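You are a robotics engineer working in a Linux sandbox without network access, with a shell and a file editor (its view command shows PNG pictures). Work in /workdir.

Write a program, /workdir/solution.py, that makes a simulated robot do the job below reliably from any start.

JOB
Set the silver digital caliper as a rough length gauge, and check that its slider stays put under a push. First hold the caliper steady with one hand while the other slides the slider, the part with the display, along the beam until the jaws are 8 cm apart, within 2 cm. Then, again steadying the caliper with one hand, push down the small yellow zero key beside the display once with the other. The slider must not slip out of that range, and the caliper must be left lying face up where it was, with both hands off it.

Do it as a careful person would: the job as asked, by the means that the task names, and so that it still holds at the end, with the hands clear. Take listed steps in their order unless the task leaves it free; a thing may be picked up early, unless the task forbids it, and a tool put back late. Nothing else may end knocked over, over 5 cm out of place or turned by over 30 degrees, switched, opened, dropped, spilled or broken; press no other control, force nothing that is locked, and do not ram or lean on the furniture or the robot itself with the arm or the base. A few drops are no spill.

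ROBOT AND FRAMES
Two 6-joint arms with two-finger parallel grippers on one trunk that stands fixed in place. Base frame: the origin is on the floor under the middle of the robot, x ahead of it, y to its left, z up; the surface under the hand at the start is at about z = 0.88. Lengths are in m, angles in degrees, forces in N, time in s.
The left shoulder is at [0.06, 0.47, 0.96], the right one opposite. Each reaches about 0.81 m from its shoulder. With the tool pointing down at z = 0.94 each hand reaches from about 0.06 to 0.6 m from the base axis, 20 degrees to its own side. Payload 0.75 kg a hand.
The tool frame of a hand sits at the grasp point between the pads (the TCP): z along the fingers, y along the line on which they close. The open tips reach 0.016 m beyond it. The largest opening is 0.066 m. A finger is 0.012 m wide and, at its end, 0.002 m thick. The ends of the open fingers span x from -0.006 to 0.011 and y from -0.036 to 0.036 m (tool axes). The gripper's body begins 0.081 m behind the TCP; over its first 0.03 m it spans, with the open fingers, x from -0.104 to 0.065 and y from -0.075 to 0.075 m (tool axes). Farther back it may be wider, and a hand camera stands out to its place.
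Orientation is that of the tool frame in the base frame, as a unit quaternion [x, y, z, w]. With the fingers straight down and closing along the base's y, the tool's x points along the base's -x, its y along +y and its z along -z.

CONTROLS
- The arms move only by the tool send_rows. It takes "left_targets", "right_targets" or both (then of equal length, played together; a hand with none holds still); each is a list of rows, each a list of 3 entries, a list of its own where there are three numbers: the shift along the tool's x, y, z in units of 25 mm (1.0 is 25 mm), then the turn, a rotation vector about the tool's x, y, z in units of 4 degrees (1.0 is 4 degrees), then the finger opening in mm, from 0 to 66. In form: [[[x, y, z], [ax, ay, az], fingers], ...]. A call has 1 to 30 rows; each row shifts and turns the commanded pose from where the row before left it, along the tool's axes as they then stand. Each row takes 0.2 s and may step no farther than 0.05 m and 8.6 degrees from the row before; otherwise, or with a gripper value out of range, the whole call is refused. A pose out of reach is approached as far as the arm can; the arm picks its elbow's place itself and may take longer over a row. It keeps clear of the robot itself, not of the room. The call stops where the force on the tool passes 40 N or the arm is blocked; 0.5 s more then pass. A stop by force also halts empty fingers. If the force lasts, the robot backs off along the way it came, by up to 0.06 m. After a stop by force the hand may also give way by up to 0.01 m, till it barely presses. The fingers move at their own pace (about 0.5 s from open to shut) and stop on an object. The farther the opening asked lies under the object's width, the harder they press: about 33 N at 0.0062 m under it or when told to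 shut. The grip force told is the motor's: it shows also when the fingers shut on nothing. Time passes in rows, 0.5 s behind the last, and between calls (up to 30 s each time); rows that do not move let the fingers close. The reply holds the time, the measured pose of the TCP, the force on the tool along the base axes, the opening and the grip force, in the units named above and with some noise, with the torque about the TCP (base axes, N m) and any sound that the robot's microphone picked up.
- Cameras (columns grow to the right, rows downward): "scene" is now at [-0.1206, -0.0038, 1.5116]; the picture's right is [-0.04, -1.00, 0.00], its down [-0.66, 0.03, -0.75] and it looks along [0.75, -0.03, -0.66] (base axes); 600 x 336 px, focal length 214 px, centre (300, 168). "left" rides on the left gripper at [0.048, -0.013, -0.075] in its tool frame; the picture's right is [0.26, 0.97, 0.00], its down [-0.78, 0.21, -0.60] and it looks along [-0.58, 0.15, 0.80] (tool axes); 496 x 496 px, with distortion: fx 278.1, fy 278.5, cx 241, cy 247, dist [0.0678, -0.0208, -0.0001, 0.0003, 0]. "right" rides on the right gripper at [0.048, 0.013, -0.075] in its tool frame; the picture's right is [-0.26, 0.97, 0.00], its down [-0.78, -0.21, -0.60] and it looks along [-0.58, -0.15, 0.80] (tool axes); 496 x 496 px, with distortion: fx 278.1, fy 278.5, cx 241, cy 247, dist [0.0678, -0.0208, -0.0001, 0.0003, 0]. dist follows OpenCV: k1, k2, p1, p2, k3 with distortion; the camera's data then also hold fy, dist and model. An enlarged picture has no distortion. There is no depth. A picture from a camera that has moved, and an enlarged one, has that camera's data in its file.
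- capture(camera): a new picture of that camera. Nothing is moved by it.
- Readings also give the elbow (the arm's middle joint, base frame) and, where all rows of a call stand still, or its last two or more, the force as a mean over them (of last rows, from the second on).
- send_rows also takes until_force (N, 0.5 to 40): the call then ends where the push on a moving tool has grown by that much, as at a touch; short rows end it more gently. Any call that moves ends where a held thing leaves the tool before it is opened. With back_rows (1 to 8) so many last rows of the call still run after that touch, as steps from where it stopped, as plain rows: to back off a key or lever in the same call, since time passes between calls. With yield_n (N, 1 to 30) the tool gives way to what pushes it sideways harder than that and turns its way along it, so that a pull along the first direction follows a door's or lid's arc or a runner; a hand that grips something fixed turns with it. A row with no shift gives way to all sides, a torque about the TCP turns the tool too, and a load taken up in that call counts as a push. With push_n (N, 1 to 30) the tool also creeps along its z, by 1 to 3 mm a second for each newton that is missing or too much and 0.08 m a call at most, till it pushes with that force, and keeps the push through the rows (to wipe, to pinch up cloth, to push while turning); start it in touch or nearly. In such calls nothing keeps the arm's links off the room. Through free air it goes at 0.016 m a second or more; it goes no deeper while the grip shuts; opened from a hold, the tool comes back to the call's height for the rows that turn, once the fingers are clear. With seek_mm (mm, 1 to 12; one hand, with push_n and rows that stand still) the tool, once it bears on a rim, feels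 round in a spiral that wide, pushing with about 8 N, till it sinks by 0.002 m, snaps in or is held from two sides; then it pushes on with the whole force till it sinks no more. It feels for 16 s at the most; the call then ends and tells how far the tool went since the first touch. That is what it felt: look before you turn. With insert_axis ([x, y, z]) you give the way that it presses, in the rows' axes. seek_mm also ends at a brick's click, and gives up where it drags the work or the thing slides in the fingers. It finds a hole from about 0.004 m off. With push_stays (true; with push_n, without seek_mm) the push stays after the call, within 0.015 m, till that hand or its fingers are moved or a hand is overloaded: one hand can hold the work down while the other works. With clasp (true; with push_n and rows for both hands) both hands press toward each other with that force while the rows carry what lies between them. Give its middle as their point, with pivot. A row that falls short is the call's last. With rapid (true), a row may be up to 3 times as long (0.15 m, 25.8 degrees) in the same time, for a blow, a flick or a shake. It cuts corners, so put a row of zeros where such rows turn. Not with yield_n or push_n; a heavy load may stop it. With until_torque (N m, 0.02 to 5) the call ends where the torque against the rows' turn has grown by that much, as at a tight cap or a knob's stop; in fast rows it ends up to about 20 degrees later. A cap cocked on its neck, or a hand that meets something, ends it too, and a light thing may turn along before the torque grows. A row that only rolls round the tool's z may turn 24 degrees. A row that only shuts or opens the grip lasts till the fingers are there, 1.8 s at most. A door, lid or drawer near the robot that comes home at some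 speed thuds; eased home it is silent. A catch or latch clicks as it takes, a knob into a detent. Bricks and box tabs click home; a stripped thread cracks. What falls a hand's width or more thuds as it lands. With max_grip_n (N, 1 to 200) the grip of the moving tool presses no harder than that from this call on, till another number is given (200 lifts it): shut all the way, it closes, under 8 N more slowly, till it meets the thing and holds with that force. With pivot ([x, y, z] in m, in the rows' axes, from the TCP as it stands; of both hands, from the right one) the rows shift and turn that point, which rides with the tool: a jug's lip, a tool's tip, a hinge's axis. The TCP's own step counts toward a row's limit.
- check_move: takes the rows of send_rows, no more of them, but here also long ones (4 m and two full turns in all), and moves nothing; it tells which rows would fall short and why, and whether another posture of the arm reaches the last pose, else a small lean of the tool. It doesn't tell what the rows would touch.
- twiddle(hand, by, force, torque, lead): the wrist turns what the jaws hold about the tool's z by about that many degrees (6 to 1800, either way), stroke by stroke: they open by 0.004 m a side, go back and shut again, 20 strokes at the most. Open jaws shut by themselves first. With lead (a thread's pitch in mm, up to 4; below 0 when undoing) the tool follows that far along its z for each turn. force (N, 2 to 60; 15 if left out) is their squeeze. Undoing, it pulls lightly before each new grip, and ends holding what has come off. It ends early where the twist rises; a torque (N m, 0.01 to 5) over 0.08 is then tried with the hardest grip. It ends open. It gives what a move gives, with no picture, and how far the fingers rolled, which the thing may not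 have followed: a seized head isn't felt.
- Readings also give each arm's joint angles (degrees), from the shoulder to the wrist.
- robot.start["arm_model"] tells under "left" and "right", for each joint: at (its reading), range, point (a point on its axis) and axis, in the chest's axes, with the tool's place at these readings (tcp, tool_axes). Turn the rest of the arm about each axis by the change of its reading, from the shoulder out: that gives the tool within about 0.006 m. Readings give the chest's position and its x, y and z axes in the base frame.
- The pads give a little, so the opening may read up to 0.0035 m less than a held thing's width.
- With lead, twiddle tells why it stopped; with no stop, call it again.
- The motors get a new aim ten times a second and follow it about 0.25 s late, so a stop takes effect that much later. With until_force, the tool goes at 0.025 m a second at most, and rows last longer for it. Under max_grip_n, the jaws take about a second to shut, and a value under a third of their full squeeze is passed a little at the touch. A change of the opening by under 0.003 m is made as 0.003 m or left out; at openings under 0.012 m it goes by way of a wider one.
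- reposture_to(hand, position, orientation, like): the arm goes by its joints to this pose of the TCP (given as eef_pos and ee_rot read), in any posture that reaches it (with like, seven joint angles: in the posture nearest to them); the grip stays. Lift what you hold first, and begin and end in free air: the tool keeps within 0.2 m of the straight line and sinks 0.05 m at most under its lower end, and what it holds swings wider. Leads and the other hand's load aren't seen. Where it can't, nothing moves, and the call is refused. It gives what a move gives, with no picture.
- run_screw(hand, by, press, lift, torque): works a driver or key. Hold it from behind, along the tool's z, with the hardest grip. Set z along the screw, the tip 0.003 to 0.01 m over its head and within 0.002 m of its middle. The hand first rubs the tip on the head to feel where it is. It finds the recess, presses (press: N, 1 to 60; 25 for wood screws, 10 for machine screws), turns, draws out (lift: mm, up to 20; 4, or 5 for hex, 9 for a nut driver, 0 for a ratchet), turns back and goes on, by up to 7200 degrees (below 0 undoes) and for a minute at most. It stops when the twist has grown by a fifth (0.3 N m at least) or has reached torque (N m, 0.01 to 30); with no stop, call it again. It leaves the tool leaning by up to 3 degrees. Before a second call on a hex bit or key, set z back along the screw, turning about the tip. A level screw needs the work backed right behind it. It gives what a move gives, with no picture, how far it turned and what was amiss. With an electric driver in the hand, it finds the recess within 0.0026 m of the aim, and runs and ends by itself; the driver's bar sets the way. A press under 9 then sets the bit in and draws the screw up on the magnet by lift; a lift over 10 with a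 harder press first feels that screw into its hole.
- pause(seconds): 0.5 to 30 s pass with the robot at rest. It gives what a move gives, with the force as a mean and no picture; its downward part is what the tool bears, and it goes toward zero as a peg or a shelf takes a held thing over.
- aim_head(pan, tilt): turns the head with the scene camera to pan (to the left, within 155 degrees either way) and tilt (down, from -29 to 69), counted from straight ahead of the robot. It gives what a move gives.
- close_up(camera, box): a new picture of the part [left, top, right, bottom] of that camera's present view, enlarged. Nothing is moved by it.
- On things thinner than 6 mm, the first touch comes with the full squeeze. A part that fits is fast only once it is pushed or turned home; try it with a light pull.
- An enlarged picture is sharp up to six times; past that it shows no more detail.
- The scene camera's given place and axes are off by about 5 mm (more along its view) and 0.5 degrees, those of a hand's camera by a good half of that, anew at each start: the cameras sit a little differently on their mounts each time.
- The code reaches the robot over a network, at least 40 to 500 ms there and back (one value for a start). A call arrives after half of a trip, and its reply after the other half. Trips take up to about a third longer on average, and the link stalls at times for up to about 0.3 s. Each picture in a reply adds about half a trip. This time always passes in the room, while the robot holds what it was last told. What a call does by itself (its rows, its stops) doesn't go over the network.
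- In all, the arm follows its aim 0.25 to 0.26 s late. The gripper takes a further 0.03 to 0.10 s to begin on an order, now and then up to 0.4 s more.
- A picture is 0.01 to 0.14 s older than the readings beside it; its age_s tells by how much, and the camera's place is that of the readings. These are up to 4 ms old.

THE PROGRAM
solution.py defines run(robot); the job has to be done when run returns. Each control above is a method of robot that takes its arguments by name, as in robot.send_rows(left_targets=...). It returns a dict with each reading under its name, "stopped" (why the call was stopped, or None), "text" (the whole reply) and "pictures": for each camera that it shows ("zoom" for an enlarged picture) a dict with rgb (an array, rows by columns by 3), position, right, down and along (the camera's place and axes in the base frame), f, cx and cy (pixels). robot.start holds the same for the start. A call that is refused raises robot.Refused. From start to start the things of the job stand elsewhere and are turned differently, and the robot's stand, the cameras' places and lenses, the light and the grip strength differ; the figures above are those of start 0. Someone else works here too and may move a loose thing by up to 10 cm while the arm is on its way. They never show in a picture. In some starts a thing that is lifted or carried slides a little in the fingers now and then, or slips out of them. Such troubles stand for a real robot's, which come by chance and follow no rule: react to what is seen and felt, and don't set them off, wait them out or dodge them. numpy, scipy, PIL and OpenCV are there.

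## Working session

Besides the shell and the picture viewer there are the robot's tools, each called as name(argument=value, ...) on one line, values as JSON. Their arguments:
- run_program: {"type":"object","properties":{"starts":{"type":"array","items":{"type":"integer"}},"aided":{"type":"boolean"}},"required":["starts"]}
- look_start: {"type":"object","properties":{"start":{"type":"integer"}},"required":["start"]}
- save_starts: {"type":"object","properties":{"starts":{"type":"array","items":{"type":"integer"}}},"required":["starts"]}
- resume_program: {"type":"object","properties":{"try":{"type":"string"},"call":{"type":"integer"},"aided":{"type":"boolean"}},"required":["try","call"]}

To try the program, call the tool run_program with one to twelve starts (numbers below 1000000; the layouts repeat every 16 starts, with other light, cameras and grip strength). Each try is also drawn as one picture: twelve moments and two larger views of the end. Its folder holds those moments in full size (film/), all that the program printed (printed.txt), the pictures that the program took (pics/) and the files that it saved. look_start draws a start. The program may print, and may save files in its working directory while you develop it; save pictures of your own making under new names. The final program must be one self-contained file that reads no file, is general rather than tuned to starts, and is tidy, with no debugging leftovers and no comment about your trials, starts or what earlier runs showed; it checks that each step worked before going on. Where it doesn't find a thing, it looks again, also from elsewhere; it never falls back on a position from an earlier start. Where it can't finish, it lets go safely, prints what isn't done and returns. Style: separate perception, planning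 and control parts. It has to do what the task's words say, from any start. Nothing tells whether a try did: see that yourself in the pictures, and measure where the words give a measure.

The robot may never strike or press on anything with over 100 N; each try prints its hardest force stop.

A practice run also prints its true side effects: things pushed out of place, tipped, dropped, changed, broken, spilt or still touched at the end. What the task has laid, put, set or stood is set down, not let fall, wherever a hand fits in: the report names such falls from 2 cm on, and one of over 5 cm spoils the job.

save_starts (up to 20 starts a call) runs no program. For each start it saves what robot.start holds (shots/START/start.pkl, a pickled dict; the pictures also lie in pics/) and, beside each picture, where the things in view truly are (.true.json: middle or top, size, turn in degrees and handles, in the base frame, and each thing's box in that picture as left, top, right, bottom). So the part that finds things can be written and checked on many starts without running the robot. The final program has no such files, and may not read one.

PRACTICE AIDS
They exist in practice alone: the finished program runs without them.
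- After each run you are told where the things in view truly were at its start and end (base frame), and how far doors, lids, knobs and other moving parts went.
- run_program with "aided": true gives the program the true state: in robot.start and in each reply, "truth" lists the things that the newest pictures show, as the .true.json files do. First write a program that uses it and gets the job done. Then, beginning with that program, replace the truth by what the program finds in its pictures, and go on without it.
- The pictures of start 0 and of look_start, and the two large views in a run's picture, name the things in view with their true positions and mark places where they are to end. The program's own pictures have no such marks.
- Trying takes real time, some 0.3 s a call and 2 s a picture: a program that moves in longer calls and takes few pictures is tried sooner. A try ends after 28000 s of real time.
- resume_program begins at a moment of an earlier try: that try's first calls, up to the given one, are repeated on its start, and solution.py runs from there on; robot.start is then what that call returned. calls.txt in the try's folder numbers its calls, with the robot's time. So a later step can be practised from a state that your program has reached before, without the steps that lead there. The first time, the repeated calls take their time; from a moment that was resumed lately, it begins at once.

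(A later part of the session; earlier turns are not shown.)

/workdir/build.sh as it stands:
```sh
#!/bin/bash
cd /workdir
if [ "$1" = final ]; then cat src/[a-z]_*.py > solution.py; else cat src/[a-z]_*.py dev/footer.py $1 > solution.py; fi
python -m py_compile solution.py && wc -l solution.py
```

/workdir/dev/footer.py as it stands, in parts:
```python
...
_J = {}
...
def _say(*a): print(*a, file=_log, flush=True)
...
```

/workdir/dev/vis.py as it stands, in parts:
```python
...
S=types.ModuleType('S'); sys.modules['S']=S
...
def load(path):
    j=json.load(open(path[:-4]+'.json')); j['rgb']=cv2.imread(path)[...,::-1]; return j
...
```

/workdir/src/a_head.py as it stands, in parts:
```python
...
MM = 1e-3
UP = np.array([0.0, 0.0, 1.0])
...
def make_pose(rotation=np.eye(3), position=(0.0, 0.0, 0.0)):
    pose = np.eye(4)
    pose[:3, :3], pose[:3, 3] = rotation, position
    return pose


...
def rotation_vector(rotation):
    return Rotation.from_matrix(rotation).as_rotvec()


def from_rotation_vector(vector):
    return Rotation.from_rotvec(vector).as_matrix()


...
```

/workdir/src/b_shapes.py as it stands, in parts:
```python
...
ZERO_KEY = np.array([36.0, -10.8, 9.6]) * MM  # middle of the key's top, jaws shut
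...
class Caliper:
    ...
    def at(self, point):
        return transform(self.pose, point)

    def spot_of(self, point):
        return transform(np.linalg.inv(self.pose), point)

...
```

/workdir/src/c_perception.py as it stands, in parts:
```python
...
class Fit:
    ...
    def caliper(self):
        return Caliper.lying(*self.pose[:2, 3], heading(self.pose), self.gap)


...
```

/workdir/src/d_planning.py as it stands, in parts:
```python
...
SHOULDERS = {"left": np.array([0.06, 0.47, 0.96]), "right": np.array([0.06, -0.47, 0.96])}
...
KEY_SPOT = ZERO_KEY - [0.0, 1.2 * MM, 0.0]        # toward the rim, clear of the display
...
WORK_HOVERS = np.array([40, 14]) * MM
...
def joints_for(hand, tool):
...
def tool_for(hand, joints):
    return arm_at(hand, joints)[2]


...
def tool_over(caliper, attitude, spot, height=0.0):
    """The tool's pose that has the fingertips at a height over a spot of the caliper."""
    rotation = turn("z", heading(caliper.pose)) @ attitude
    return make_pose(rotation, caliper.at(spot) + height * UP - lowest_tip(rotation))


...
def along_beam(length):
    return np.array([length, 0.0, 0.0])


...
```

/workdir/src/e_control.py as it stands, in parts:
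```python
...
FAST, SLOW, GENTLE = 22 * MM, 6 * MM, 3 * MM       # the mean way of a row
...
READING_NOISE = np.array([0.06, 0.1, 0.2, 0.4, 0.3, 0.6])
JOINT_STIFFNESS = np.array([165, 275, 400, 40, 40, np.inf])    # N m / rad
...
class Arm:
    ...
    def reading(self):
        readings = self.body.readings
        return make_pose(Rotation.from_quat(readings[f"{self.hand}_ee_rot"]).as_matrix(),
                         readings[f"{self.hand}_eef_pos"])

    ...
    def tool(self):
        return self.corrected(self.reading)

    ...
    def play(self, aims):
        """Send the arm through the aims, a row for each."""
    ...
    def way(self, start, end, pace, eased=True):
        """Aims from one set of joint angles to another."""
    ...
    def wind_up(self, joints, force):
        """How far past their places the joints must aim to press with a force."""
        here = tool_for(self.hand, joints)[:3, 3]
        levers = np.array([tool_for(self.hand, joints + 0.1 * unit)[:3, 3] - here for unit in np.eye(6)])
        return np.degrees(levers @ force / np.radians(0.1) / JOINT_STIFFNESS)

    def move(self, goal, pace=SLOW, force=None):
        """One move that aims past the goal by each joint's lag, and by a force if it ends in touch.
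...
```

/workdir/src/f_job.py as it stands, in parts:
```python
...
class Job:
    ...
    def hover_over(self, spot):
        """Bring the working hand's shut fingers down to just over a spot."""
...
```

View /workdir/m1.png

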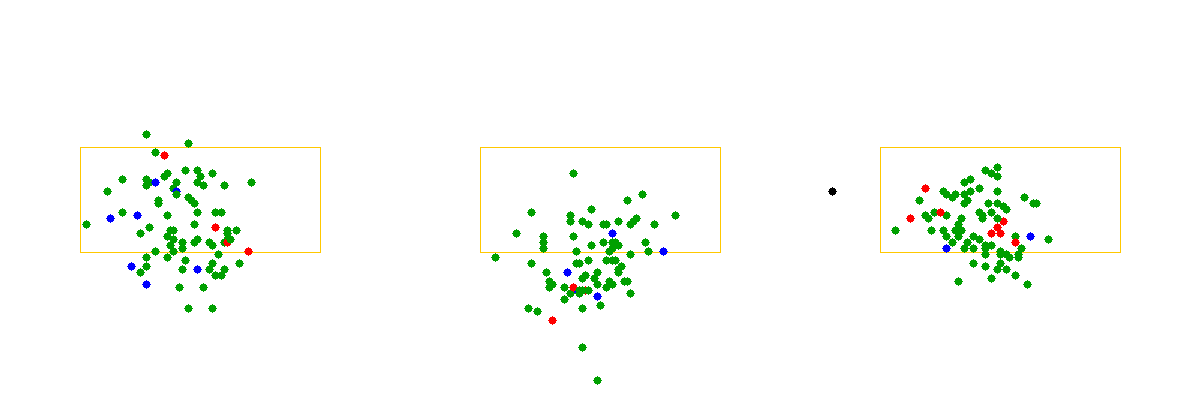

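```bash
cd /workdir && cat > dev/x_press.py <<'E'

def _plan_move(self, start, aimed, end, force=None):
    lag = np.clip(start - aimed, *self.lags)
    sure = np.clip(np.array([end - start, start - end]) / READING_NOISE, 0, 1)
    lag += np.sum(sure * (self.lags - lag), axis=0)
    return start - lag, end - lag + (0 if force is None else self.wind_up(end, force))
def _tap(self, goal, F, pace, dwell, up, same, shoulder=False):
    start, aimed = self.joints, joints_for(self.hand, self.aim)
    end = joints_for(self.hand, make_pose(self.twist.T @ goal[:3, :3], goal[:3, 3] - self.shift))
    first, last = _plan_move(self, start, aimed, end, -F * UP)
    down = self.way(aimed, first, FAST) + self.way(first, last, pace * MM, eased=False)
    down += down[-1:] * dwell
    lever = np.linalg.norm((self.reading[:3, 3] - SHOULDERS[self.hand])[:2])
    if shoulder: top = last - (np.degrees(.04 / lever) + 2) * np.eye(6)[1]
    else:
        g = make_pose(position=.03 * UP) @ goal
        top = _plan_move(self, end, last, joints_for(self.hand, make_pose(self.twist.T @ g[:3, :3], g[:3, 3] - self.shift)))[1]
    rise = self.way(last, top, up * MM, eased=False)
    n = self.body.clicks
    if same:
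        assert len(down + rise) <= 29
        self.play(down + rise + rise[-1:]); return self.body.clicks - n, 0
    self.play(down); a = self.body.clicks - n
    _J["tip"] = self.tip
    self.play(rise + rise[-1:]); return a, self.body.clicks - n - a
STRATS = {
    "A": (3.5, 3, 2, 10, False), "B": (2, 3, 2, 10, False), "C": (4, 3, 0, 10, True), "D": (6, 10, 1, 20, True),
    "E": (6, 3, 2, 20, False, True), "F": (6, 18, 2, 20, False), "G": (1, 2, 2, 3, False)}
REPS = 24
def press_key(self):
    arm, attitude = self.worker, self.working.attitude
    rng = np.random.default_rng(0)
    res = {}
    for rep in range(REPS):
        if rep % 3 == 0: self.hover_over(KEY_SPOT + along_beam(self.caliper.gap))
        for name in rng.permutation(list(STRATS)):
            key = KEY_SPOT + along_beam(self.caliper.gap) + np.r_[rng.uniform(-1, 1, 2), 0] * MM
            arm.move(tool_over(self.caliper, attitude, key, rng.uniform(11, 16) * MM))
            _J["tip"] = arm.tip
            a, b = _tap(arm, tool_over(self.caliper, attitude, key, -1 * MM), *STRATS[name])
            tip = (self.caliper.spot_of(_J["tip"]) - ZERO_KEY - along_beam(self.caliper.gap)) * 1e3
            _say("PRESS", name, 0, 0, a, b, tip)
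            res[str(name)] = res.get(name, "") + str(a) + "+" * b
    print(sorted(res.items()))
    self.key_pressed = True
Job.press_key = press_key
E
./build.sh dev/x_press.py
```

```text
1224 solution.py
```

run_program(starts=[38,36,27], aided=true)

```text
start 38: the program ran to its end; ended at 1456 s after 563 calls; force stops 0; side effects: none; picture: runs/022_start38/film.png
truly, at the start (base frame, m): digital caliper middle [0.408, -0.088, 0.884], turned -45.0 degrees; caliper slider middle [0.361, -0.026, 0.889], slid to -0.0 (shut 0.0, open 0.15); caliper zero key middle [0.356, -0.035, 0.896], slid to -0.0 (shut 0.0, open 0.001); caliper power key middle [0.342, -0.021, 0.897], slid to -0.0 (shut 0.0, open 0.001); caliper lock screw middle [0.369, -0.006, 0.886], turned to 0.0 degrees (shut 0.0, open 180.0); steel block middle [0.595, 0.16, 0.89], turned -90.0 degrees; short clamp bolt middle [0.642, -0.284, 0.891], turned 77.0 degrees; aluminium block middle [0.59, 0.245, 0.895], turned -90.0 degrees; flange nut middle [0.639, -0.3, 0.89], turned 77.0 degrees; short bolt's clamp plate middle [0.66, -0.268, 0.892], slid to 0.011 (shut 0.0, open 0.066)
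truly, at the end (base frame, m): digital caliper middle [0.409, -0.09, 0.885], turned -45.0 degrees; caliper slider middle [0.422, -0.088, 0.888], slid to 0.0846 (shut 0.0, open 0.15); caliper zero key middle [0.417, -0.096, 0.896], slid to -0.0 (shut 0.0, open 0.001); caliper power key middle [0.403, -0.082, 0.896], slid to -0.0 (shut 0.0, open 0.001); caliper lock screw middle [0.431, -0.067, 0.885], turned to 0.0 degrees (shut 0.0, open 180.0); aluminium block middle [0.59, 0.245, 0.895], turned -90.0 degrees; vise knob middle [0.62, 0.36, 0.913], turned to -0.0 degrees (shut 0.0, open 360.0); steel block middle [0.595, 0.16, 0.89], turned -90.0 degrees; flange nut middle [0.639, -0.3, 0.89], turned 77.0 degrees; short clamp bolt middle [0.642, -0.284, 0.891], turned 77.0 degrees
truly, parts that move: caliper slider slides from 0 (shut) to 150 (open) mm: -0 at the start, -0 to 84.6 on the way, 84.6 at the end; caliper zero key slides from 0 (shut) to 1 (open) mm: -0 at the start, -0 to 1 on the way, -0 at the end; caliper power key slides from 0 (shut) to 1 (open) mm: -0 at the start, -0 to -0 on the way, -0 at the end; caliper lock screw turns from 0 (shut) to 180 (open) degrees: 0 at the start, 0 to 0 on the way, 0 at the end; short bolt's clamp plate slides from 0 (shut) to 66 (open) mm: 11 at the start, 11 to 11 on the way, 11 at the end; vise knob turns from 0 (shut) to 360 (open) degrees: -0 at the start, -0 to -0 on the way, -0 at the end; vise jaw slides from -40 (shut) to 44 (open) mm: -0 at the start, -0 to -0 on the way, -0 at the end; grinder switch turns from -12 (shut) to 12 (open) degrees: -12 at the start, -12 to -12 on the way, -12 at the end
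[('A', '1111+11+111+11+1111111111+121'), ('B', '0++11111111111+12+3111+1111+11'), ('C', '212211111122112112132111'), ('D', '111211111111112111111121'), ('E', '11111111+1111111111111111'), ('F', '111+11+111111111111+111+1111'), ('G', '01111+11121211111+1111110+1')]
Done: the zero key is pressed and the jaws stay 85 mm apart.

start 36: the program ran to its end; ended at 1504 s after 641 calls; force stops 1, the hardest at 40 N; side effects: none; picture: runs/022_start36/film.png
truly, at the start (base frame, m): digital caliper middle [0.408, 0.042, 0.884], turned -107.0 degrees; caliper slider middle [0.44, 0.113, 0.889], slid to -0.0 (shut 0.0, open 0.15); front handwheel grip middle [0.604, -0.558, 0.934], turned to 0.0 degrees (shut 0.0, open 360.0); steel block middle [0.595, 0.26, 0.89], turned -90.0 degrees; aluminium block middle [0.59, 0.345, 0.895], turned -90.0 degrees; front handwheel middle [0.647, -0.589, 0.946], turned to -0.1 degrees (shut 0.0, open 360.0)
truly, at the end (base frame, m): digital caliper middle [0.412, 0.043, 0.885], turned -108.0 degrees; caliper slider middle [0.41, 0.0, 0.889], slid to 0.1192 (shut 0.0, open 0.15); caliper zero key middle [0.4, 0.0, 0.896], slid to -0.0 (shut 0.0, open 0.001); aluminium block middle [0.59, 0.345, 0.895], turned -90.0 degrees; caliper power key middle [0.406, 0.019, 0.896], slid to -0.0 (shut 0.0, open 0.001); steel block middle [0.595, 0.26, 0.89], turned -90.0 degrees; caliper lock screw middle [0.432, 0.001, 0.886], turned to 0.0 degrees (shut 0.0, open 180.0); vise knob middle [0.62, 0.46, 0.913], turned to -0.0 degrees (shut 0.0, open 360.0)
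truly, parts that move: caliper slider slides from 0 (shut) to 150 (open) mm: -0 at the start, -0 to 119.4 on the way, 119.2 at the end; front handwheel grip turns from 0 (shut) to 360 (open) degrees: 0 at the start, 0 to 0 on the way, 0 at the end; front handwheel turns from 0 (shut) to 360 (open) degrees: -0.1 at the start, -0.1 to -0.1 on the way, -0.1 at the end; vise knob turns from 0 (shut) to 360 (open) degrees: -0 at the start, -0 to -0 on the way, -0 at the end; caliper zero key slides from 0 (shut) to 1 (open) mm: -0 at the start, -0 to 1 on the way, -0 at the end; caliper power key slides from 0 (shut) to 1 (open) mm: -0 at the start, -0 to -0 on the way, -0 at the end; short bolt's clamp plate slides from 0 (shut) to 66 (open) mm: 11 at the start, 11 to 11 on the way, 11 at the end; pink grinding wheel turns from 0 (shut) to 360 (open) degrees: -0 at the start, -0 to -0 on the way, -0 at the end
Letting go, because the left arm was stopped: stopped in row 3 (left hand): the force on the tool passed its limit at 40 N (the readings are from after the stop); the commanded pose is now the measured one.
Letting go, because the caliper has been moved.
Letting go, because the jaws are 120 mm apart.
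Letting go, because the jaws are 119 mm apart.
Letting go, because the jaws are 118 mm apart.
Not done: setting the gap and pressing the zero key.

start 27: the program ran to its end; ended at 1399 s after 564 calls; force stops 0; side effects: none; picture: runs/022_start27/film.png
truly, at the start (base frame, m): digital caliper middle [0.383, -0.128, 0.884], turned -65.0 degrees; caliper slider middle [0.36, -0.054, 0.889], slid to -0.0 (shut 0.0, open 0.15); caliper zero key middle [0.353, -0.06, 0.896], slid to -0.0 (shut 0.0, open 0.001); caliper power key middle [0.344, -0.042, 0.897], slid to -0.0 (shut 0.0, open 0.001); caliper lock screw middle [0.375, -0.038, 0.886], turned to 0.0 degrees (shut 0.0, open 180.0); steel block middle [0.595, 0.16, 0.89], turned -90.0 degrees; aluminium block middle [0.59, 0.245, 0.895], turned -90.0 degrees
truly, at the end (base frame, m): digital caliper middle [0.384, -0.127, 0.885], turned -66.0 degrees; caliper slider middle [0.398, -0.134, 0.888], slid to 0.0894 (shut 0.0, open 0.15); caliper zero key middle [0.391, -0.141, 0.896], slid to -0.0 (shut 0.0, open 0.001); caliper power key middle [0.383, -0.123, 0.896], slid to -0.0 (shut 0.0, open 0.001); caliper lock screw middle [0.414, -0.119, 0.885], turned to 0.0 degrees (shut 0.0, open 180.0); aluminium block middle [0.59, 0.245, 0.895], turned -90.0 degrees; vise knob middle [0.62, 0.36, 0.913], turned to -0.0 degrees (shut 0.0, open 360.0); steel block middle [0.595, 0.16, 0.89], turned -90.0 degrees; flange nut middle [0.639, -0.3, 0.89], turned 77.0 degrees; short clamp bolt middle [0.642, -0.284, 0.891], turned 77.0 degrees
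truly, parts that move: caliper slider slides from 0 (shut) to 150 (open) mm: -0 at the start, -0 to 89.4 on the way, 89.4 at the end; caliper zero key slides from 0 (shut) to 1 (open) mm: -0 at the start, -0 to 1 on the way, -0 at the end; caliper power key slides from 0 (shut) to 1 (open) mm: -0 at the start, -0 to -0 on the way, -0 at the end; caliper lock screw turns from 0 (shut) to 180 (open) degrees: 0 at the start, 0 to 0 on the way, 0 at the end; vise knob turns from 0 (shut) to 360 (open) degrees: -0 at the start, -0 to -0 on the way, -0 at the end; vise jaw slides from -40 (shut) to 44 (open) mm: -0 at the start, -0 to -0 on the way, -0 at the end; short bolt's clamp plate slides from 0 (shut) to 66 (open) mm: 11 at the start, 11 to 11 on the way, 11 at the end; grinder switch turns from -12 (shut) to 12 (open) degrees: -12 at the start, -12 to -12 on the way, -12 at the end
[('A', '11111111+11111111121+21111'), ('B', '1211+1+1111111+11112011+1110'), ('C', '122111122111111112211111'), ('D', '111111212111222110111111'), ('E', '1+11+11211+11111+11111111111'), ('F', '1+1111111+11+1111+1101111112'), ('G', '111111111+111111111110+111')]
Done: the zero key is pressed and the jaws stay 89 mm apart.
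```

```bash
cd /workdir; grep -n "stopped in row" runs/022_start36/dev.log | cut -c1-60; n=$(grep -n "stopped in row" runs/022_start36/dev.log | head -1 | cut -d: -f1); grep -v TEXT runs/022_start36/dev.log | grep -B14 -m1 "stopped in row" | cut -c1-200; grep PRESS runs/022_start36/dev.log | awk '{k[$2]=k[$2] $5 ($6>0?"+":"")} END{for(i in k)print i,k[i]}' | sort
python - <<'E'
import pickle,numpy as np
for s in (38,27):
    c=pickle.load(open(f'runs/022_start{s}/calls.pkl','rb'))
    out=[]
    for i,(n,k,r) in enumerate(c[:75]+c[-3:]):
        t={x['name']:x for x in r.get('truth') or []}
        if 'digital caliper' in t and 'left_width' in r:
            d=t['digital caliper']; out.append(f"{i+1}:{d['centre'][2]:.3f}/{d.get('tilt')}/{d['foot_top_z'][0]:.3f}")
    print(s,' '.join(out))
print(t.get('caliper zero key'))
E
```

```text
A 1+1+11+1+01+1+01+1+1+2+1+1+1+1011+1+1+1+
B 1+12+1001+11+1+1+1+1+1+1+1+1+01+1+11+1+
C 143240220433322110433322
D 23220032422332020013022
E 111100110111112110110+111
F 2+1+2+2+2+011+2+21+1+1+1+1+2+2+02+22+1+1+
G 1+1+1+1+1+21+1+1+1+1+1+1+1+1+1+1+011+1+1+1+
38 1:0.884/1/0.880 3:0.884/1/0.880 5:0.884/1/0.880 8:0.884/1/0.880 11:0.884/1/0.880 14:0.884/1/0.880 17:0.884/1/0.880 19:0.884/1/0.880 21:0.884/1/0.880 22:0.884/1/0.880 24:0.884/1/0.880 26:0.884/1/0.880 27:0.884/1/0.880 29:0.884/1/0.880 31:0.884/1/0.880 33:0.884/1/0.880 35:0.884/1/0.880 37:0.885/1/0.880 39:0.885/1/0.880 41:0.885/2/0.880 43:0.886/2/0.880 45:0.886/2/0.880 46:0.886/2/0.880 47:0.886/2/0.880 48:0.886/2/0.880 50:0.886/2/0.880 52:0.886/2/0.880 53:0.886/2/0.880 55:0.886/2/0.880 56:0.886/2/0.880 57:0.886/2/0.880 58:0.886/2/0.880 59:0.886/2/0.880 60:0.886/2/0.880 61:0.886/2/0.880 62:0.886/2/0.880 63:0.886/2/0.880 64:0.886/2/0.880 65:0.886/2/0.880 66:0.886/2/0.880 67:0.886/2/0.880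 68:0.886/2/0.880 69:0.886/2/0.880 70:0.886/2/0.880 71:0.886/2/0.880 72:0.886/2/0.880 73:0.886/2/0.880 74:0.886/2/0.880 75:0.886/2/0.880 76:0.885/0/0.883
27 1:0.884/1/0.880 3:0.884/1/0.880 5:0.884/1/0.880 8:0.884/1/0.880 11:0.884/1/0.880 14:0.884/1/0.880 17:0.884/1/0.880 19:0.884/1/0.880 21:0.884/1/0.880 22:0.884/1/0.880 24:0.884/1/0.880 26:0.884/1/0.880 27:0.884/1/0.880 29:0.884/1/0.880 31:0.884/1/0.880 33:0.884/1/0.880 35:0.884/1/0.880 37:0.885/1/0.880 39:0.885/2/0.880 41:0.885/2/0.880 43:0.886/2/0.880 45:0.886/2/0.880 46:0.886/2/0.880 47:0.886/2/0.880 48:0.886/2/0.880 50:0.886/2/0.880 52:0.886/2/0.880 53:0.886/2/0.880 55:0.886/2/0.880 56:0.886/2/0.880 57:0.886/2/0.880 58:0.886/2/0.880 59:0.886/2/0.880 60:0.886/2/0.880 61:0.886/2/0.880 62:0.886/2/0.880 63:0.886/2/0.880 64:0.886/2/0.880 65:0.886/2/0.880 66:0.886/2/0.880 67:0.886/2/0.880 68:0.886/2/0.880 69:0.886/2/0.880 70:0.886/2/0.880 71:0.886/2/0.880 72:0.886/2/0.880 73:0.886/2/0.880 74:0.886/2/0.880 75:0.886/2/0.880 76:0.885/0/0.883
{'name': 'caliper zero key', 'centre': [0.391, -0.141, 0.896], 'handles': [[0.391, -0.141, 0.897]], 'moves': 'slides', 'axis': [0.0, 0.0, -1.0], 'now': -0.0, 'shut_open': [0.0, 0.001]}
```

```bash
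cd /workdir && cat > dev/x_press.py <<'E'

SH = np.eye(6)[1]
def _lever(arm): return np.linalg.norm((arm.reading[:3, 3] - SHOULDERS[arm.hand])[:2])
def _shoulder(arm, dist, pace, hold=2):
    a = joints_for(arm.hand, arm.aim); n = max(1, int(np.ceil(abs(dist) / pace)))
    aims = [tool_for(arm.hand, a + SH * np.degrees(dist * (k + 1) / n / _lever(arm))) for k in range(n)]
    arm.play(aims + aims[-1:] * hold)
def _give(arm, F): return F * _lever(arm) ** 2 / JOINT_STIFFNESS[1]
def _down(arm, goal, name):
    if name == "a": arm.move(goal, 3 * MM, -5 * UP)
    elif name == "b": arm.move(goal, 0.8 * MM, -4 * UP)
    else:
        arm.move(make_pose(position=6 * MM * UP) @ goal)
        _shoulder(arm, arm.tool[2, 3] - goal[2, 3] + _give(arm, 4), {"c": 3 * MM, "d": 0.6 * MM}[name])
def _up(arm, name):
    if name == "w": arm.rise(WORK_HOVERS[0])
    elif name == "x": _shoulder(arm, -40 * MM, 1.5 * MM)
    elif name == "y": _shoulder(arm, -45 * MM, 5 * MM)
    elif name == "z": _shoulder(arm, -70 * MM, 35 * MM)
REPS = 36
def press_key(self):
    arm, attitude = self.worker, self.working.attitude
    rng = np.random.default_rng(0)
    res = {}
    for rep in range(REPS):
        if rep % 3 == 0: self.hover_over(KEY_SPOT + along_beam(self.caliper.gap))
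        for d, u in zip(rng.permutation(list("abcd")), rng.permutation(list("wxyz"))):
            key = KEY_SPOT + along_beam(self.caliper.gap) + np.r_[rng.uniform(-1, 1, 2), 0] * MM
            if arm.tip[2] - self.caliper.at(key)[2] < 22 * MM: arm.move(tool_over(self.caliper, attitude, key, 30 * MM))
            arm.move(tool_over(self.caliper, attitude, key, rng.uniform(11, 16) * MM))
            n = self.body.clicks
            _down(arm, tool_over(self.caliper, attitude, key, -1 * MM), d)
            a = self.body.clicks - n
            tip = (self.caliper.spot_of(arm.tip) - ZERO_KEY - along_beam(self.caliper.gap)) * 1e3
            _up(arm, u)
            b = self.body.clicks - n - a
            _say("PRESS", d, u, 0, 0, a, b, tip)
            res[str(d)] = res.get(d, "") + str(a); res[str(u)] = res.get(u, "") + str(b)
    for k in sorted(res): print(k, res[k])
    self.key_pressed = True
Job.press_key = press_key
ATTEMPTS = 1
E
./build.sh dev/x_press.py
```

```text
1220 solution.py
```

run_program(starts=[38,36,27], aided=true)

```text
start 38: the program ran to its end; ended at 1947 s after 677 calls; force stops 1, the hardest at 40 N; side effects: none; picture: runs/023_start38/film.png
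truly, at the start (base frame, m): digital caliper middle [0.408, -0.088, 0.884], turned -45.0 degrees; caliper slider middle [0.361, -0.026, 0.889], slid to -0.0 (shut 0.0, open 0.15); caliper zero key middle [0.356, -0.035, 0.896], slid to -0.0 (shut 0.0, open 0.001); caliper power key middle [0.342, -0.021, 0.897], slid to -0.0 (shut 0.0, open 0.001); caliper lock screw middle [0.369, -0.006, 0.886], turned to 0.0 degrees (shut 0.0, open 180.0); steel block middle [0.595, 0.16, 0.89], turned -90.0 degrees; short clamp bolt middle [0.642, -0.284, 0.891], turned 77.0 degrees; aluminium block middle [0.59, 0.245, 0.895], turned -90.0 degrees; flange nut middle [0.639, -0.3, 0.89], turned 77.0 degrees; short bolt's clamp plate middle [0.66, -0.268, 0.892], slid to 0.011 (shut 0.0, open 0.066)
truly, at the end (base frame, m): digital caliper middle [0.41, -0.089, 0.885], turned -45.0 degrees; caliper slider middle [0.436, -0.099, 0.888], slid to 0.1022 (shut 0.0, open 0.15); caliper zero key middle [0.431, -0.107, 0.896], slid to -0.0 (shut 0.0, open 0.001); caliper power key middle [0.417, -0.093, 0.896], slid to -0.0 (shut 0.0, open 0.001); caliper lock screw middle [0.445, -0.079, 0.885], turned to 0.0 degrees (shut 0.0, open 180.0); aluminium block middle [0.59, 0.245, 0.895], turned -90.0 degrees; vise knob middle [0.62, 0.36, 0.913], turned to -0.0 degrees (shut 0.0, open 360.0); steel block middle [0.595, 0.16, 0.89], turned -90.0 degrees; flange nut middle [0.639, -0.3, 0.89], turned 77.0 degrees; short clamp bolt middle [0.642, -0.284, 0.891], turned 77.0 degrees
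truly, parts that move: caliper slider slides from 0 (shut) to 150 (open) mm: -0 at the start, -0 to 102.3 on the way, 102.2 at the end; caliper zero key slides from 0 (shut) to 1 (open) mm: -0 at the start, -0 to 1 on the way, -0 at the end; caliper power key slides from 0 (shut) to 1 (open) mm: -0 at the start, -0 to -0 on the way, -0 at the end; caliper lock screw turns from 0 (shut) to 180 (open) degrees: 0 at the start, 0 to 0 on the way, 0 at the end; short bolt's clamp plate slides from 0 (shut) to 66 (open) mm: 11 at the start, 11 to 11 on the way, 11 at the end; vise knob turns from 0 (shut) to 360 (open) degrees: -0 at the start, -0 to -0 on the way, -0 at the end; vise jaw slides from -40 (shut) to 44 (open) mm: -0 at the start, -0 to -0 on the way, -0 at the end; grinder switch turns from -12 (shut) to 12 (open) degrees: -12 at the start, -12 to -12 on the way, -12 at the end
Letting go, because the left arm was stopped: stopped in row 15 (left hand): the force on the tool passed its limit at 40 N (the readings are from after the stop); the commanded pose is now the measured one.
Not done: pressing the zero key.

start 36: the program ran to its end; ended at 1958 s after 733 calls; force stops 0; side effects: none; picture: runs/023_start36/film.png
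truly, at the start (base frame, m): digital caliper middle [0.408, 0.042, 0.884], turned -107.0 degrees; caliper slider middle [0.44, 0.113, 0.889], slid to -0.0 (shut 0.0, open 0.15); front handwheel grip middle [0.604, -0.558, 0.934], turned to 0.0 degrees (shut 0.0, open 360.0); steel block middle [0.595, 0.26, 0.89], turned -90.0 degrees; aluminium block middle [0.59, 0.345, 0.895], turned -90.0 degrees; front handwheel middle [0.647, -0.589, 0.946], turned to -0.1 degrees (shut 0.0, open 360.0)
truly, at the end (base frame, m): digital caliper middle [0.411, 0.041, 0.885], turned -108.0 degrees; caliper slider middle [0.419, 0.031, 0.888], slid to 0.084 (shut 0.0, open 0.15); caliper zero key middle [0.409, 0.031, 0.896], slid to -0.0 (shut 0.0, open 0.001); caliper power key middle [0.416, 0.05, 0.896], slid to -0.0 (shut 0.0, open 0.001); aluminium block middle [0.59, 0.345, 0.895], turned -90.0 degrees; caliper lock screw middle [0.441, 0.033, 0.885], turned to 0.0 degrees (shut 0.0, open 180.0); steel block middle [0.595, 0.26, 0.89], turned -90.0 degrees; vise knob middle [0.62, 0.46, 0.913], turned to -0.0 degrees (shut 0.0, open 360.0)
truly, parts that move: caliper slider slides from 0 (shut) to 150 (open) mm: -0 at the start, -0 to 84 on the way, 84 at the end; front handwheel grip turns from 0 (shut) to 360 (open) degrees: 0 at the start, 0 to 0 on the way, 0 at the end; front handwheel turns from 0 (shut) to 360 (open) degrees: -0.1 at the start, -0.1 to -0.1 on the way, -0.1 at the end; vise knob turns from 0 (shut) to 360 (open) degrees: -0 at the start, -0 to -0 on the way, -0 at the end; caliper zero key slides from 0 (shut) to 1 (open) mm: -0 at the start, -0 to 1 on the way, -0 at the end; caliper power key slides from 0 (shut) to 1 (open) mm: -0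 at the start, -0 to -0 on the way, -0 at the end; short bolt's clamp plate slides from 0 (shut) to 66 (open) mm: 11 at the start, 11 to 11 on the way, 11 at the end; pink grinding wheel turns from 0 (shut) to 360 (open) degrees: -0 at the start, -0 to -0 on the way, -0 at the end
a 111111211111111111111111111111111111
b 121111111111111211111111211111111111
c 111111111111111111111111111111111111
d 112111111111111121111112111111122111
w 000000000000000100000000000010000000
x 000000000020001031100112100001001010
y 000000000000101100000000000000000000
z 000000000000000000000000000000000000
Done: the zero key is pressed and the jaws stay 84 mm apart.

start 27: the program ran to its end; ended at 1579 s after 553 calls; force stops 1, the hardest at 40 N; side effects: none; picture: runs/023_start27/film.png
truly, at the start (base frame, m): digital caliper middle [0.383, -0.128, 0.884], turned -65.0 degrees; caliper slider middle [0.36, -0.054, 0.889], slid to -0.0 (shut 0.0, open 0.15); caliper zero key middle [0.353, -0.06, 0.896], slid to -0.0 (shut 0.0, open 0.001); caliper power key middle [0.344, -0.042, 0.897], slid to -0.0 (shut 0.0, open 0.001); caliper lock screw middle [0.375, -0.038, 0.886], turned to 0.0 degrees (shut 0.0, open 180.0); steel block middle [0.595, 0.16, 0.89], turned -90.0 degrees; aluminium block middle [0.59, 0.245, 0.895], turned -90.0 degrees
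truly, at the end (base frame, m): digital caliper middle [0.383, -0.126, 0.885], turned -66.0 degrees; caliper slider middle [0.408, -0.153, 0.888], slid to 0.1121 (shut 0.0, open 0.15); caliper zero key middle [0.4, -0.16, 0.896], slid to -0.0 (shut 0.0, open 0.001); caliper power key middle [0.392, -0.142, 0.896], slid to -0.0 (shut 0.0, open 0.001); caliper lock screw middle [0.423, -0.137, 0.885], turned to 0.0 degrees (shut 0.0, open 180.0); aluminium block middle [0.59, 0.245, 0.895], turned -90.0 degrees; vise knob middle [0.62, 0.36, 0.913], turned to -0.0 degrees (shut 0.0, open 360.0); steel block middle [0.595, 0.16, 0.89], turned -90.0 degrees; drill vise middle [0.62, 0.49, 0.903], turned -90.0 degrees; flange nut middle [0.639, -0.3, 0.89], turned 77.0 degrees
truly, parts that move: caliper slider slides from 0 (shut) to 150 (open) mm: -0 at the start, -0 to 112.3 on the way, 112.1 at the end; caliper zero key slides from 0 (shut) to 1 (open) mm: -0 at the start, -0 to 1 on the way, -0 at the end; caliper power key slides from 0 (shut) to 1 (open) mm: -0 at the start, -0 to 0.6 on the way, -0 at the end; caliper lock screw turns from 0 (shut) to 180 (open) degrees: 0 at the start, 0 to 0 on the way, 0 at the end; vise knob turns from 0 (shut) to 360 (open) degrees: -0 at the start, -0 to -0 on the way, -0 at the end; vise jaw slides from -40 (shut) to 44 (open) mm: -0 at the start, -0 to -0 on the way, -0 at the end; short bolt's clamp plate slides from 0 (shut) to 66 (open) mm: 11 at the start, 11 to 11 on the way, 11 at the end; grinder switch turns from -12 (shut) to 12 (open) degrees: -12 at the start, -12 to -12 on the way, -12 at the end
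Letting go, because the left arm was stopped: stopped in row 8 (left hand): the force on the tool passed its limit at 40 N (the readings are from after the stop); the commanded pose is now the measured one.
Not done: pressing the zero key.
```

```bash
cd /workdir; for s in 38 27; do echo "## $s"; grep PRESS runs/023_start$s/dev.log | awk '{k[$2]=k[$2] $6; k[$3]=k[$3] $7} END{for(i in k)print i,k[i]}' | sort; grep -v TEXT runs/023_start$s/dev.log | grep -B22 -m1 "== let_go" | cut -c1-170; done
```

```text
## 38
a 201211121211111111111111221100110
b 111111112111111111111111111101100
c 122112111111121111101101111131110
d 112111111111111111101111101013100
w 000000000010000000000100000000000
x 101011100001102011100000000100000
y 000000010001000000100001000000000
z 000000000000000000000000000000000
1829s c642 l tip [117.1 -11.8  10.5] err [ 0.3 -0.1 -4.1] 0.2 F [-11.4   4.1   1.8] w 0.0  
PRESS c x 0 0 1 0 [ 0.2 -1.  -0.7]
1840s c645 l tip [116.9 -12.1  44.5] err [0.6 0.1 4.9] 0.5 F [-0.   0.1 -9.2] w 0.0  
1842s c646 l tip [117.5 -13.9  20.9] err [ 0.7 -1.6 -2.8] 0.4 F [ 9.7 -3.   6.1] w 0.0  
1844s c647 l tip [119.2 -12.8  22.3] err [ 1.9 -0.6  7.6] 0.5 F [ 35.6 -10.    2.6] w 0.0  
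PRESS d z 0 0 0 0 [ 2.3 -1.8 13.2]
1858s c651 l tip [119.3 -12.4  22.7] err [ 2.3 -0.7  0.1] 0.3 F [ 7.8 -2.5  6.9] w 0.0  
1867s c653 l tip [118.9 -13.1  14.9] err [ 1.3 -1.3  6.2] 0.6 F [ 5.7 -2.  -0.3] w 0.0 push 4.0 
PRESS b y 0 0 0 0 [ 1.6 -2.3  5.3]
1872s c655 l tip [120.8 -11.8  24.3] err [ 3.8 -0.8  1.6] 0.3 F [-17.5   4.6  -1.6] w 0.0  
1874s c656 l tip [123.  -12.7  21.6] err [ 5.6 -1.6  6.9] 0.9 F [35.3 -9.5  3.2] w 0.0  
1880s c658 l tip [126.7 -12.5  60.4] err [ 4.9 -0.5  3.7] 0.6 F [-4.3  1.3 -8.6] w 0.0  
PRESS c w 0 0 0 0 [ 4.1 -0.7  6.6]
1883s c659 l tip [122.3 -12.2  31.7] err [4.7 0.7 6.6] 1.1 F [-15.3   5.5  -1.8] w 0.0  
1885s c660 l tip [123.7 -13.6  28.6] err [ 5.6 -0.8 13.8] 1.5 F [27.1 -6.4  2.5] w 0.0  
PRESS d z 0 0 0 0 [ 7.2 -3.9 15.4]
1901s c664 l tip [125.5 -15.2  32.7] err [ 7.4 -2.6 11.8] 1.6 F [ 1.3 -0.2  4.2] w 0.0  
1906s c665 l tip [123.3 -14.1  18.2] err [ 5.  -1.6  9.5] 0.7 F [25.2 -8.3  3.5] w 0.0 push 5.0 
PRESS a x 0 0 0 0 [ 6.  -3.3  8.6]
1914s c667 l tip [123.3 -13.4  86.3] err [ 6.8 -1.3 36.3] 3.6 F [-22.8   7.5  -5. ] w 0.0  
  LOOK44 hand b66/66 h0/0 s201/219 t0/0 st [-0.1 -0.2 -0.2 -0.1 -0.3 -0.3  0. ] gap 81.3 tip [122.5 -13.2  88.8] was [123.1 -14.   88. ] slider=102.3 zero=-0.0 power=-0.0
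1923s c671 l tip [125.6 -13.1  32.9] err [ 8.5 -1.1  9.1] 1.4 F [-18.4   5.   -5. ] w 0.0  stopped in row 15 (left hand): the force on the tool passed its limit at 40 N (
== let_go
## 27
a 1111111111202101012111000
b 11211111111111010031411020
c 1100111111111001111110103
d 01211111012011110121110000
w 0000000000000000000000001
x 00000010000000000000000000
y 1000000100000000000001000
z 00000010000000000000000020
PRESS a x 0 0 0 0 [ 6.  -1.5 39.8]
1452s c519 l tip [132.1 -10.3 136.1] err [ 15.5   0.6 113.6] 9.1 F [-10.4   1.   -1. ] w 0.0  
1490s c526 l tip [ 96.5 -18.4   5.5] err [-19.   -6.7  -3.1] 1.0 F [25.8 -1.2  3.7] w 0.0 push 4.0 
PRESS b z 0 0 2 2 [-18.5  -7.6  -4.1]
1495s c528 l tip [ 94.  -16.1  15.8] err [-20.3  -4.   -6.9] 1.1 F [-25.3   0.5  -2.8] w 0.0  
1498s c529 l tip [ 92.2 -17.3   6. ] err [-22.3  -5.1  -8.6] 1.2 F [-29.6  -0.5   0.5] w 0.0  
1503s c531 l tip [ 72.6 -20.1  35.5] err [-21.5  -2.5 -10.7] 2.0 F [ 0.1 -0.9 -8.6] w 0.0  
PRESS c w 0 0 3 1 [-22.2  -6.4  -3.8]
1506s c532 l tip [ 93. -13.  13.] err [-20.4  -0.2 -12.3] 1.0 F [-26.2  -0.1  -2.4] w 0.0  
1509s c533 l tip [ 91.1 -15.7  -0.2] err [-22.6  -3.  -14.6] 1.5 F [-28.3   0.1  -1.4] w 0.0  
PRESS d y 0 0 0 0 [-23.7  -5.   -9.8]
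1516s c536 l tip [ 94.7 -15.9  22.3] err [-18.6  -3.7 -17.1] 1.6 F [-26.8   1.2  -3.2] w 0.0  
1519s c537 l tip [ 92.6 -16.5   5.7] err [-21.3  -4.3 -18.8] 2.1 F [-25.2   0.4  -2.8] w 0.0  
1522s c538 l tip [ 91.9 -15.2  -5.8] err [-22.4  -2.9 -20.2] 2.2 F [-25.7  -0.8   0.4] w 0.0  
PRESS d z 0 0 0 0 [-21.5  -4.2 -12.3]
1529s c541 l tip [ 93.1 -13.2  -0. ] err [-21.3  -1.7 -24.1] 2.3 F [-26.4   0.1  -2.5] w 0.0  
  MOVED 542 digital caliper ([0.384, -0.128, 0.886], -66.0) [0.383, -0.125, 0.885] -66.0
1537s c543 l tip [ 90.8 -15.7  -5.9] err [-24.2  -4.2 -14.2] 2.5 F [-24.2  -1.3  10.9] w 0.0 push 4.0 
PRESS b x 0 0 0 0 [-24.2  -4.9 -15.5]
1547s c545 l tip [ 94.9 -15.7  13.2] err [-18.9  -4.3 -26. ] 2.8 F [-26.5   0.4  -3.7] w 0.0  
1550s c546 l tip [ 93.8 -15.1  -3.3] err [-20.5  -3.7 -27.7] 2.9 F [-26.9   0.6  -2. ] w 0.0  
1552s c547 l tip [ 86.  -16.1  -5.9] err [-28.8  -4.7 -20.2] 2.8 F [4.7 0.6 0.8] w 0.0  stopped in row 8 (left hand): the force on the tool passed its limit at 40 N (the 
== let_go
```

```bash
cd /workdir/dev && cat > t_drift.py <<'E'
from vis import *
R=S.Rotation
for d in ('023_start36','023_start27','021_start38'):
    c=pickle.load(open(f'../runs/{d}/calls.pkl','rb'))
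    pose=lambda r:S.make_pose(R.from_quat(r['left_ee_rot']).as_matrix(),r['left_eef_pos'])
    print(d,{l for n,k,r in c for l in r['text'].splitlines() if 'reach' in l or 'short' in l or 'limit' in l or 'far' in l})
    for share in (0,.5,1):
        aim=None; out=[]
        for i,(n,k,r) in enumerate(c):
            if n!='send_rows' or 'left_targets' not in k: continue
            if aim is None: aim=pose(r); continue
            for t,w,f in k['left_targets']:
                w=np.radians(np.array(w)*4)
                aim=aim@S.make_pose(S.from_rotation_vector(w),S.from_rotation_vector(share*w)@(np.array(t)*.025))
            if r['stopped']: break
            out.append(np.r_[(pose(r)[:3,3]-aim[:3,3])*1e3,np.degrees(S.rotation_vector(pose(r)[:3,:3]@aim[:3,:3].T))])
        out=np.array(out); print(share,*[np.round(x.mean(0),1) for x in np.array_split(out,5)])
E
python t_drift.py
```

```text
023_start36 set()
0 [ 4.1  3.2  1.   0.1 -0.3 -0.1] [ 7.   6.4 -4.6  0.1  0.1  0.2] [ 9.2  5.7 -9.5  0.6  0.1  0.8] [ 12.7   2.9 -12.    1.2   0.2   1.5] [ 15.3  -1.4 -15.8   1.4   0.8   2. ]
0.5 [21.2 -4.2  0.6  0.1 -0.3 -0.1] [ 45.6 -31.4  -6.6   0.1   0.1   0.2] [ 69.1 -63.1 -12.7   0.6   0.1   0.8] [ 93.  -96.  -16.3   1.2   0.2   1.5] [ 116.2 -130.9  -20.7    1.4    0.8    2. ]
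1 [ 38.5 -12.2   0.3   0.1  -0.3  -0.1] [ 84.4 -69.6  -8.    0.1   0.1   0.2] [ 129.2 -132.3  -15.     0.6    0.1    0.8] [ 173.5 -195.4  -19.1    1.2    0.2    1.5] [ 217.4 -260.8  -23.6    1.4    0.8    2. ]
023_start27 {'left hand out of reach, approached as far as the arm can: row 2 (row 2: the arm is stretched; short by 0.007 m and 1.0 degrees)', 'stops so far: 1, the hardest at 40 N', 'left hand out of reach, approached as far as the arm can: row 2 (row 2: the arm is stretched; short by 0.013 m and 1.0 degrees)', 'left hand out of reach, approached as far as the arm can: row 3 (row 3: the arm is stretched; short by 0.008 m and 0.0 degrees)', 'stopped in row 8 (left hand): the force on the tool passed its limit at 40 N (the readings are from after the stop); the commanded pose is now the measured one'}
0 [-0.5  0.3 -2.   1.  -0.4 -0.5] [ 6.   0.3  9.2  1.5 -0.6 -1.3] [12.2  5.7 16.9  1.7 -0.4 -0.6] [11.4 10.3 19.3  1.8  0.  -0.1] [ 7.4  8.4 20.5  2.3  0.4 -0.6]
0.5 [14.8 -7.9 -0.7  1.  -0.4 -0.5] [ 33.1 -31.5   9.2   1.5  -0.6  -1.3] [ 51.8 -52.1  14.9   1.7  -0.4  -0.6] [ 64.  -75.   14.7   1.8   0.   -0.1] [  73.3 -106.6   12.9    2.3    0.4   -0.6]
1 [ 30.1 -16.6   0.7   1.   -0.4  -0.5] [ 60.2 -63.8   9.6   1.5  -0.6  -1.3] [  91.4 -110.5   13.6    1.7   -0.4   -0.6] [ 116.6 -160.8   11.     1.8    0.    -0.1] [ 139.3 -222.3    6.4    2.3    0.4   -0.6]
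021_start38 set()
0 [ 3.5  1.2  3.5  0.1 -1.   0. ] [ 5.4  0.   2.5  0.1 -1.1  0. ] [ 5.7 -1.   3.1  0.1 -1.2 -0.1] [ 7.4  0.3  2.9  0.3 -1.  -0.5] [ 9.1  1.7  5.4  0.3 -1.1 -0.5]
0.5 [18.  -4.4  4.2  0.1 -1.   0. ] [ 32.9 -26.5   1.    0.1  -1.1   0. ] [ 47.1 -50.1  -0.5   0.1  -1.2  -0.1] [ 63.  -71.6  -2.6   0.3  -1.   -0.5] [ 78.9 -92.9  -2.    0.3  -1.1  -0.5]
1 [ 32.5 -10.5   5.    0.1  -1.    0. ] [ 60.4 -53.6  -0.2   0.1  -1.1   0. ] [ 88.5 -99.8  -3.6   0.1  -1.2  -0.1] [ 118.6 -144.2   -7.5    0.3   -1.    -0.5] [ 148.7 -188.    -8.7    0.3   -1.1   -0.5]
```

```bash
cd /workdir/dev && sed -i 's/for share in (0,.5,1):/for dec in (1,2,3,9):/; s/w=np.radians(np.array(w)\*4)/share=0; t=np.round(t,dec); w=np.radians(np.round(w,dec)*4)/; s/print(share,/print(dec,/; s/^    print(d,{.*/    print(d)/' t_drift.py && python t_drift.py
```

```text
023_start36
1 [  92.6  -48.9 -186.9    1.    -0.2    6.3] [ 163.4 -172.1 -650.6   -1.6  -12.3   14.6] [  176.1  -281.4 -1126.9    -6.    -19.1    19.4] [  149.6  -360.3 -1636.7    -9.5   -27.4    21.7] [   11.6  -412.1 -2133.     -9.1   -37.     26.9]
2 [11.3 17.9 12.7  0.1 -0.9 -1.8] [30.5 56.7 33.4  0.3 -1.9 -6.5] [ 55.3  91.8  57.    1.3  -4.1 -10.3] [ 88.9 116.   81.4   2.4  -5.9 -13.8] [117.7 140.4  98.2   2.   -7.5 -16.8]
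3 [ 3.6  3.9  1.6  0.1 -0.3 -0.1] [ 5.4  8.2 -2.9  0.1 -0.1  0.3] [ 6.3  7.4 -7.2  0.7 -0.1  1.1] [  9.6   5.  -10.3   1.3  -0.1   2.1] [ 11.6   0.1 -14.5   1.3   0.5   2.6]
9 [ 4.1  3.2  1.   0.1 -0.3 -0.1] [ 7.   6.4 -4.6  0.1  0.1  0.2] [ 9.2  5.7 -9.5  0.6  0.1  0.8] [ 12.7   2.9 -12.    1.2   0.2   1.5] [ 15.3  -1.4 -15.8   1.4   0.8   2. ]
023_start27
1 [-36.7 -35.5   6.3  -1.6   1.7  -0.3] [-124.4 -108.9   99.4   -5.6    4.9    8.1] [-215.6 -133.8  182.4   -3.1   12.3   14.1] [-307.  -177.6  313.1   -7.5   12.6   20.8] [-387.3 -208.   365.7    7.7   18.    19.3]
2 [ 2.7 -1.9  2.4  1.6 -2.6 -0.9] [ 2.6  0.6 25.8  5.1 -4.3 -4.9] [ 0.5  6.5 39.6  9.6 -4.  -7. ] [ 1.1  4.1 57.7 12.9 -3.7 -8.2] [ -2.    6.5  80.8  17.   -3.7 -11.6]
3 [-0.5 -0.1 -2.4  1.1 -0.4 -0.5] [ 6.6 -0.6  8.7  1.5 -0.7 -1.6] [13.7  4.9 15.5  1.8 -0.6 -0.7] [13.5  8.9 17.3  1.8 -0.3 -0.1] [10.7  6.8 18.9  2.1  0.2 -0.1]
9 [-0.5  0.3 -2.   1.  -0.4 -0.5] [ 6.   0.3  9.2  1.5 -0.6 -1.3] [12.2  5.7 16.9  1.7 -0.4 -0.6] [11.4 10.3 19.3  1.8  0.  -0.1] [ 7.4  8.4 20.5  2.3  0.4 -0.6]
021_start38
1 [ -1.5 -47.6 -15.8  -3.3   0.5   0.4] [  -9.  -152.1 -131.    -9.3   12.     4.7] [ -23.3 -252.3 -250.2  -14.9   22.5   12.3] [ -37.9 -319.9 -377.8  -21.5   34.3   14.9] [ -13.6 -364.4 -500.3  -27.7   44.1   17.2]
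2 [ 4.9  2.4  3.7  0.4 -0.8  0.1] [13.9 -3.3  4.2  0.3  0.1 -0.2] [16.4 -4.2  6.7 -0.6  0.5 -1.1] [22.1 -3.8  5.1 -0.3  0.4 -1.7] [28.4 -9.9  9.8  0.4 -0.  -0.7]
3 [ 3.6  1.3  3.4  0.  -1.   0. ] [ 5.3  0.1  2.5  0.1 -1.1  0. ] [ 5.5 -1.1  3.   0.2 -1.2 -0.1] [ 7.   0.4  2.9  0.3 -1.1 -0.5] [ 8.9  1.7  5.4  0.4 -1.2 -0.5]
9 [ 3.5  1.2  3.5  0.1 -1.   0. ] [ 5.4  0.   2.5  0.1 -1.1  0. ] [ 5.7 -1.   3.1  0.1 -1.2 -0.1] [ 7.4  0.3  2.9  0.3 -1.  -0.5] [ 9.1  1.7  5.4  0.3 -1.1 -0.5]
```

```bash
cd /workdir && python - <<'E'
s=open('dev/x_press.py').read()
a=s.index('def _down'); b=s.index('REPS =')
s=s[:a]+'''def _down(arm, goal, name):
    if name == "a": arm.move(goal, 10 * MM, -6 * UP)
    else:
        arm.move(make_pose(position=6 * MM * UP) @ goal)
        _shoulder(arm, arm.tool[2, 3] - goal[2, 3] + _give(arm, {"b": 4, "c": 8, "d": 13}[name]), 45 * MM)
def _up(arm, name):
    if name in "wx": _shoulder(arm, -70 * MM, 35 * MM)
    else: _shoulder(arm, -60 * MM, 20 * MM)
'''+s[b:].replace("REPS = 36","REPS = 18")
open('dev/x_press.py','w').write(s)
E
./build.sh dev/x_press.py
```

```text
1217 solution.py
```

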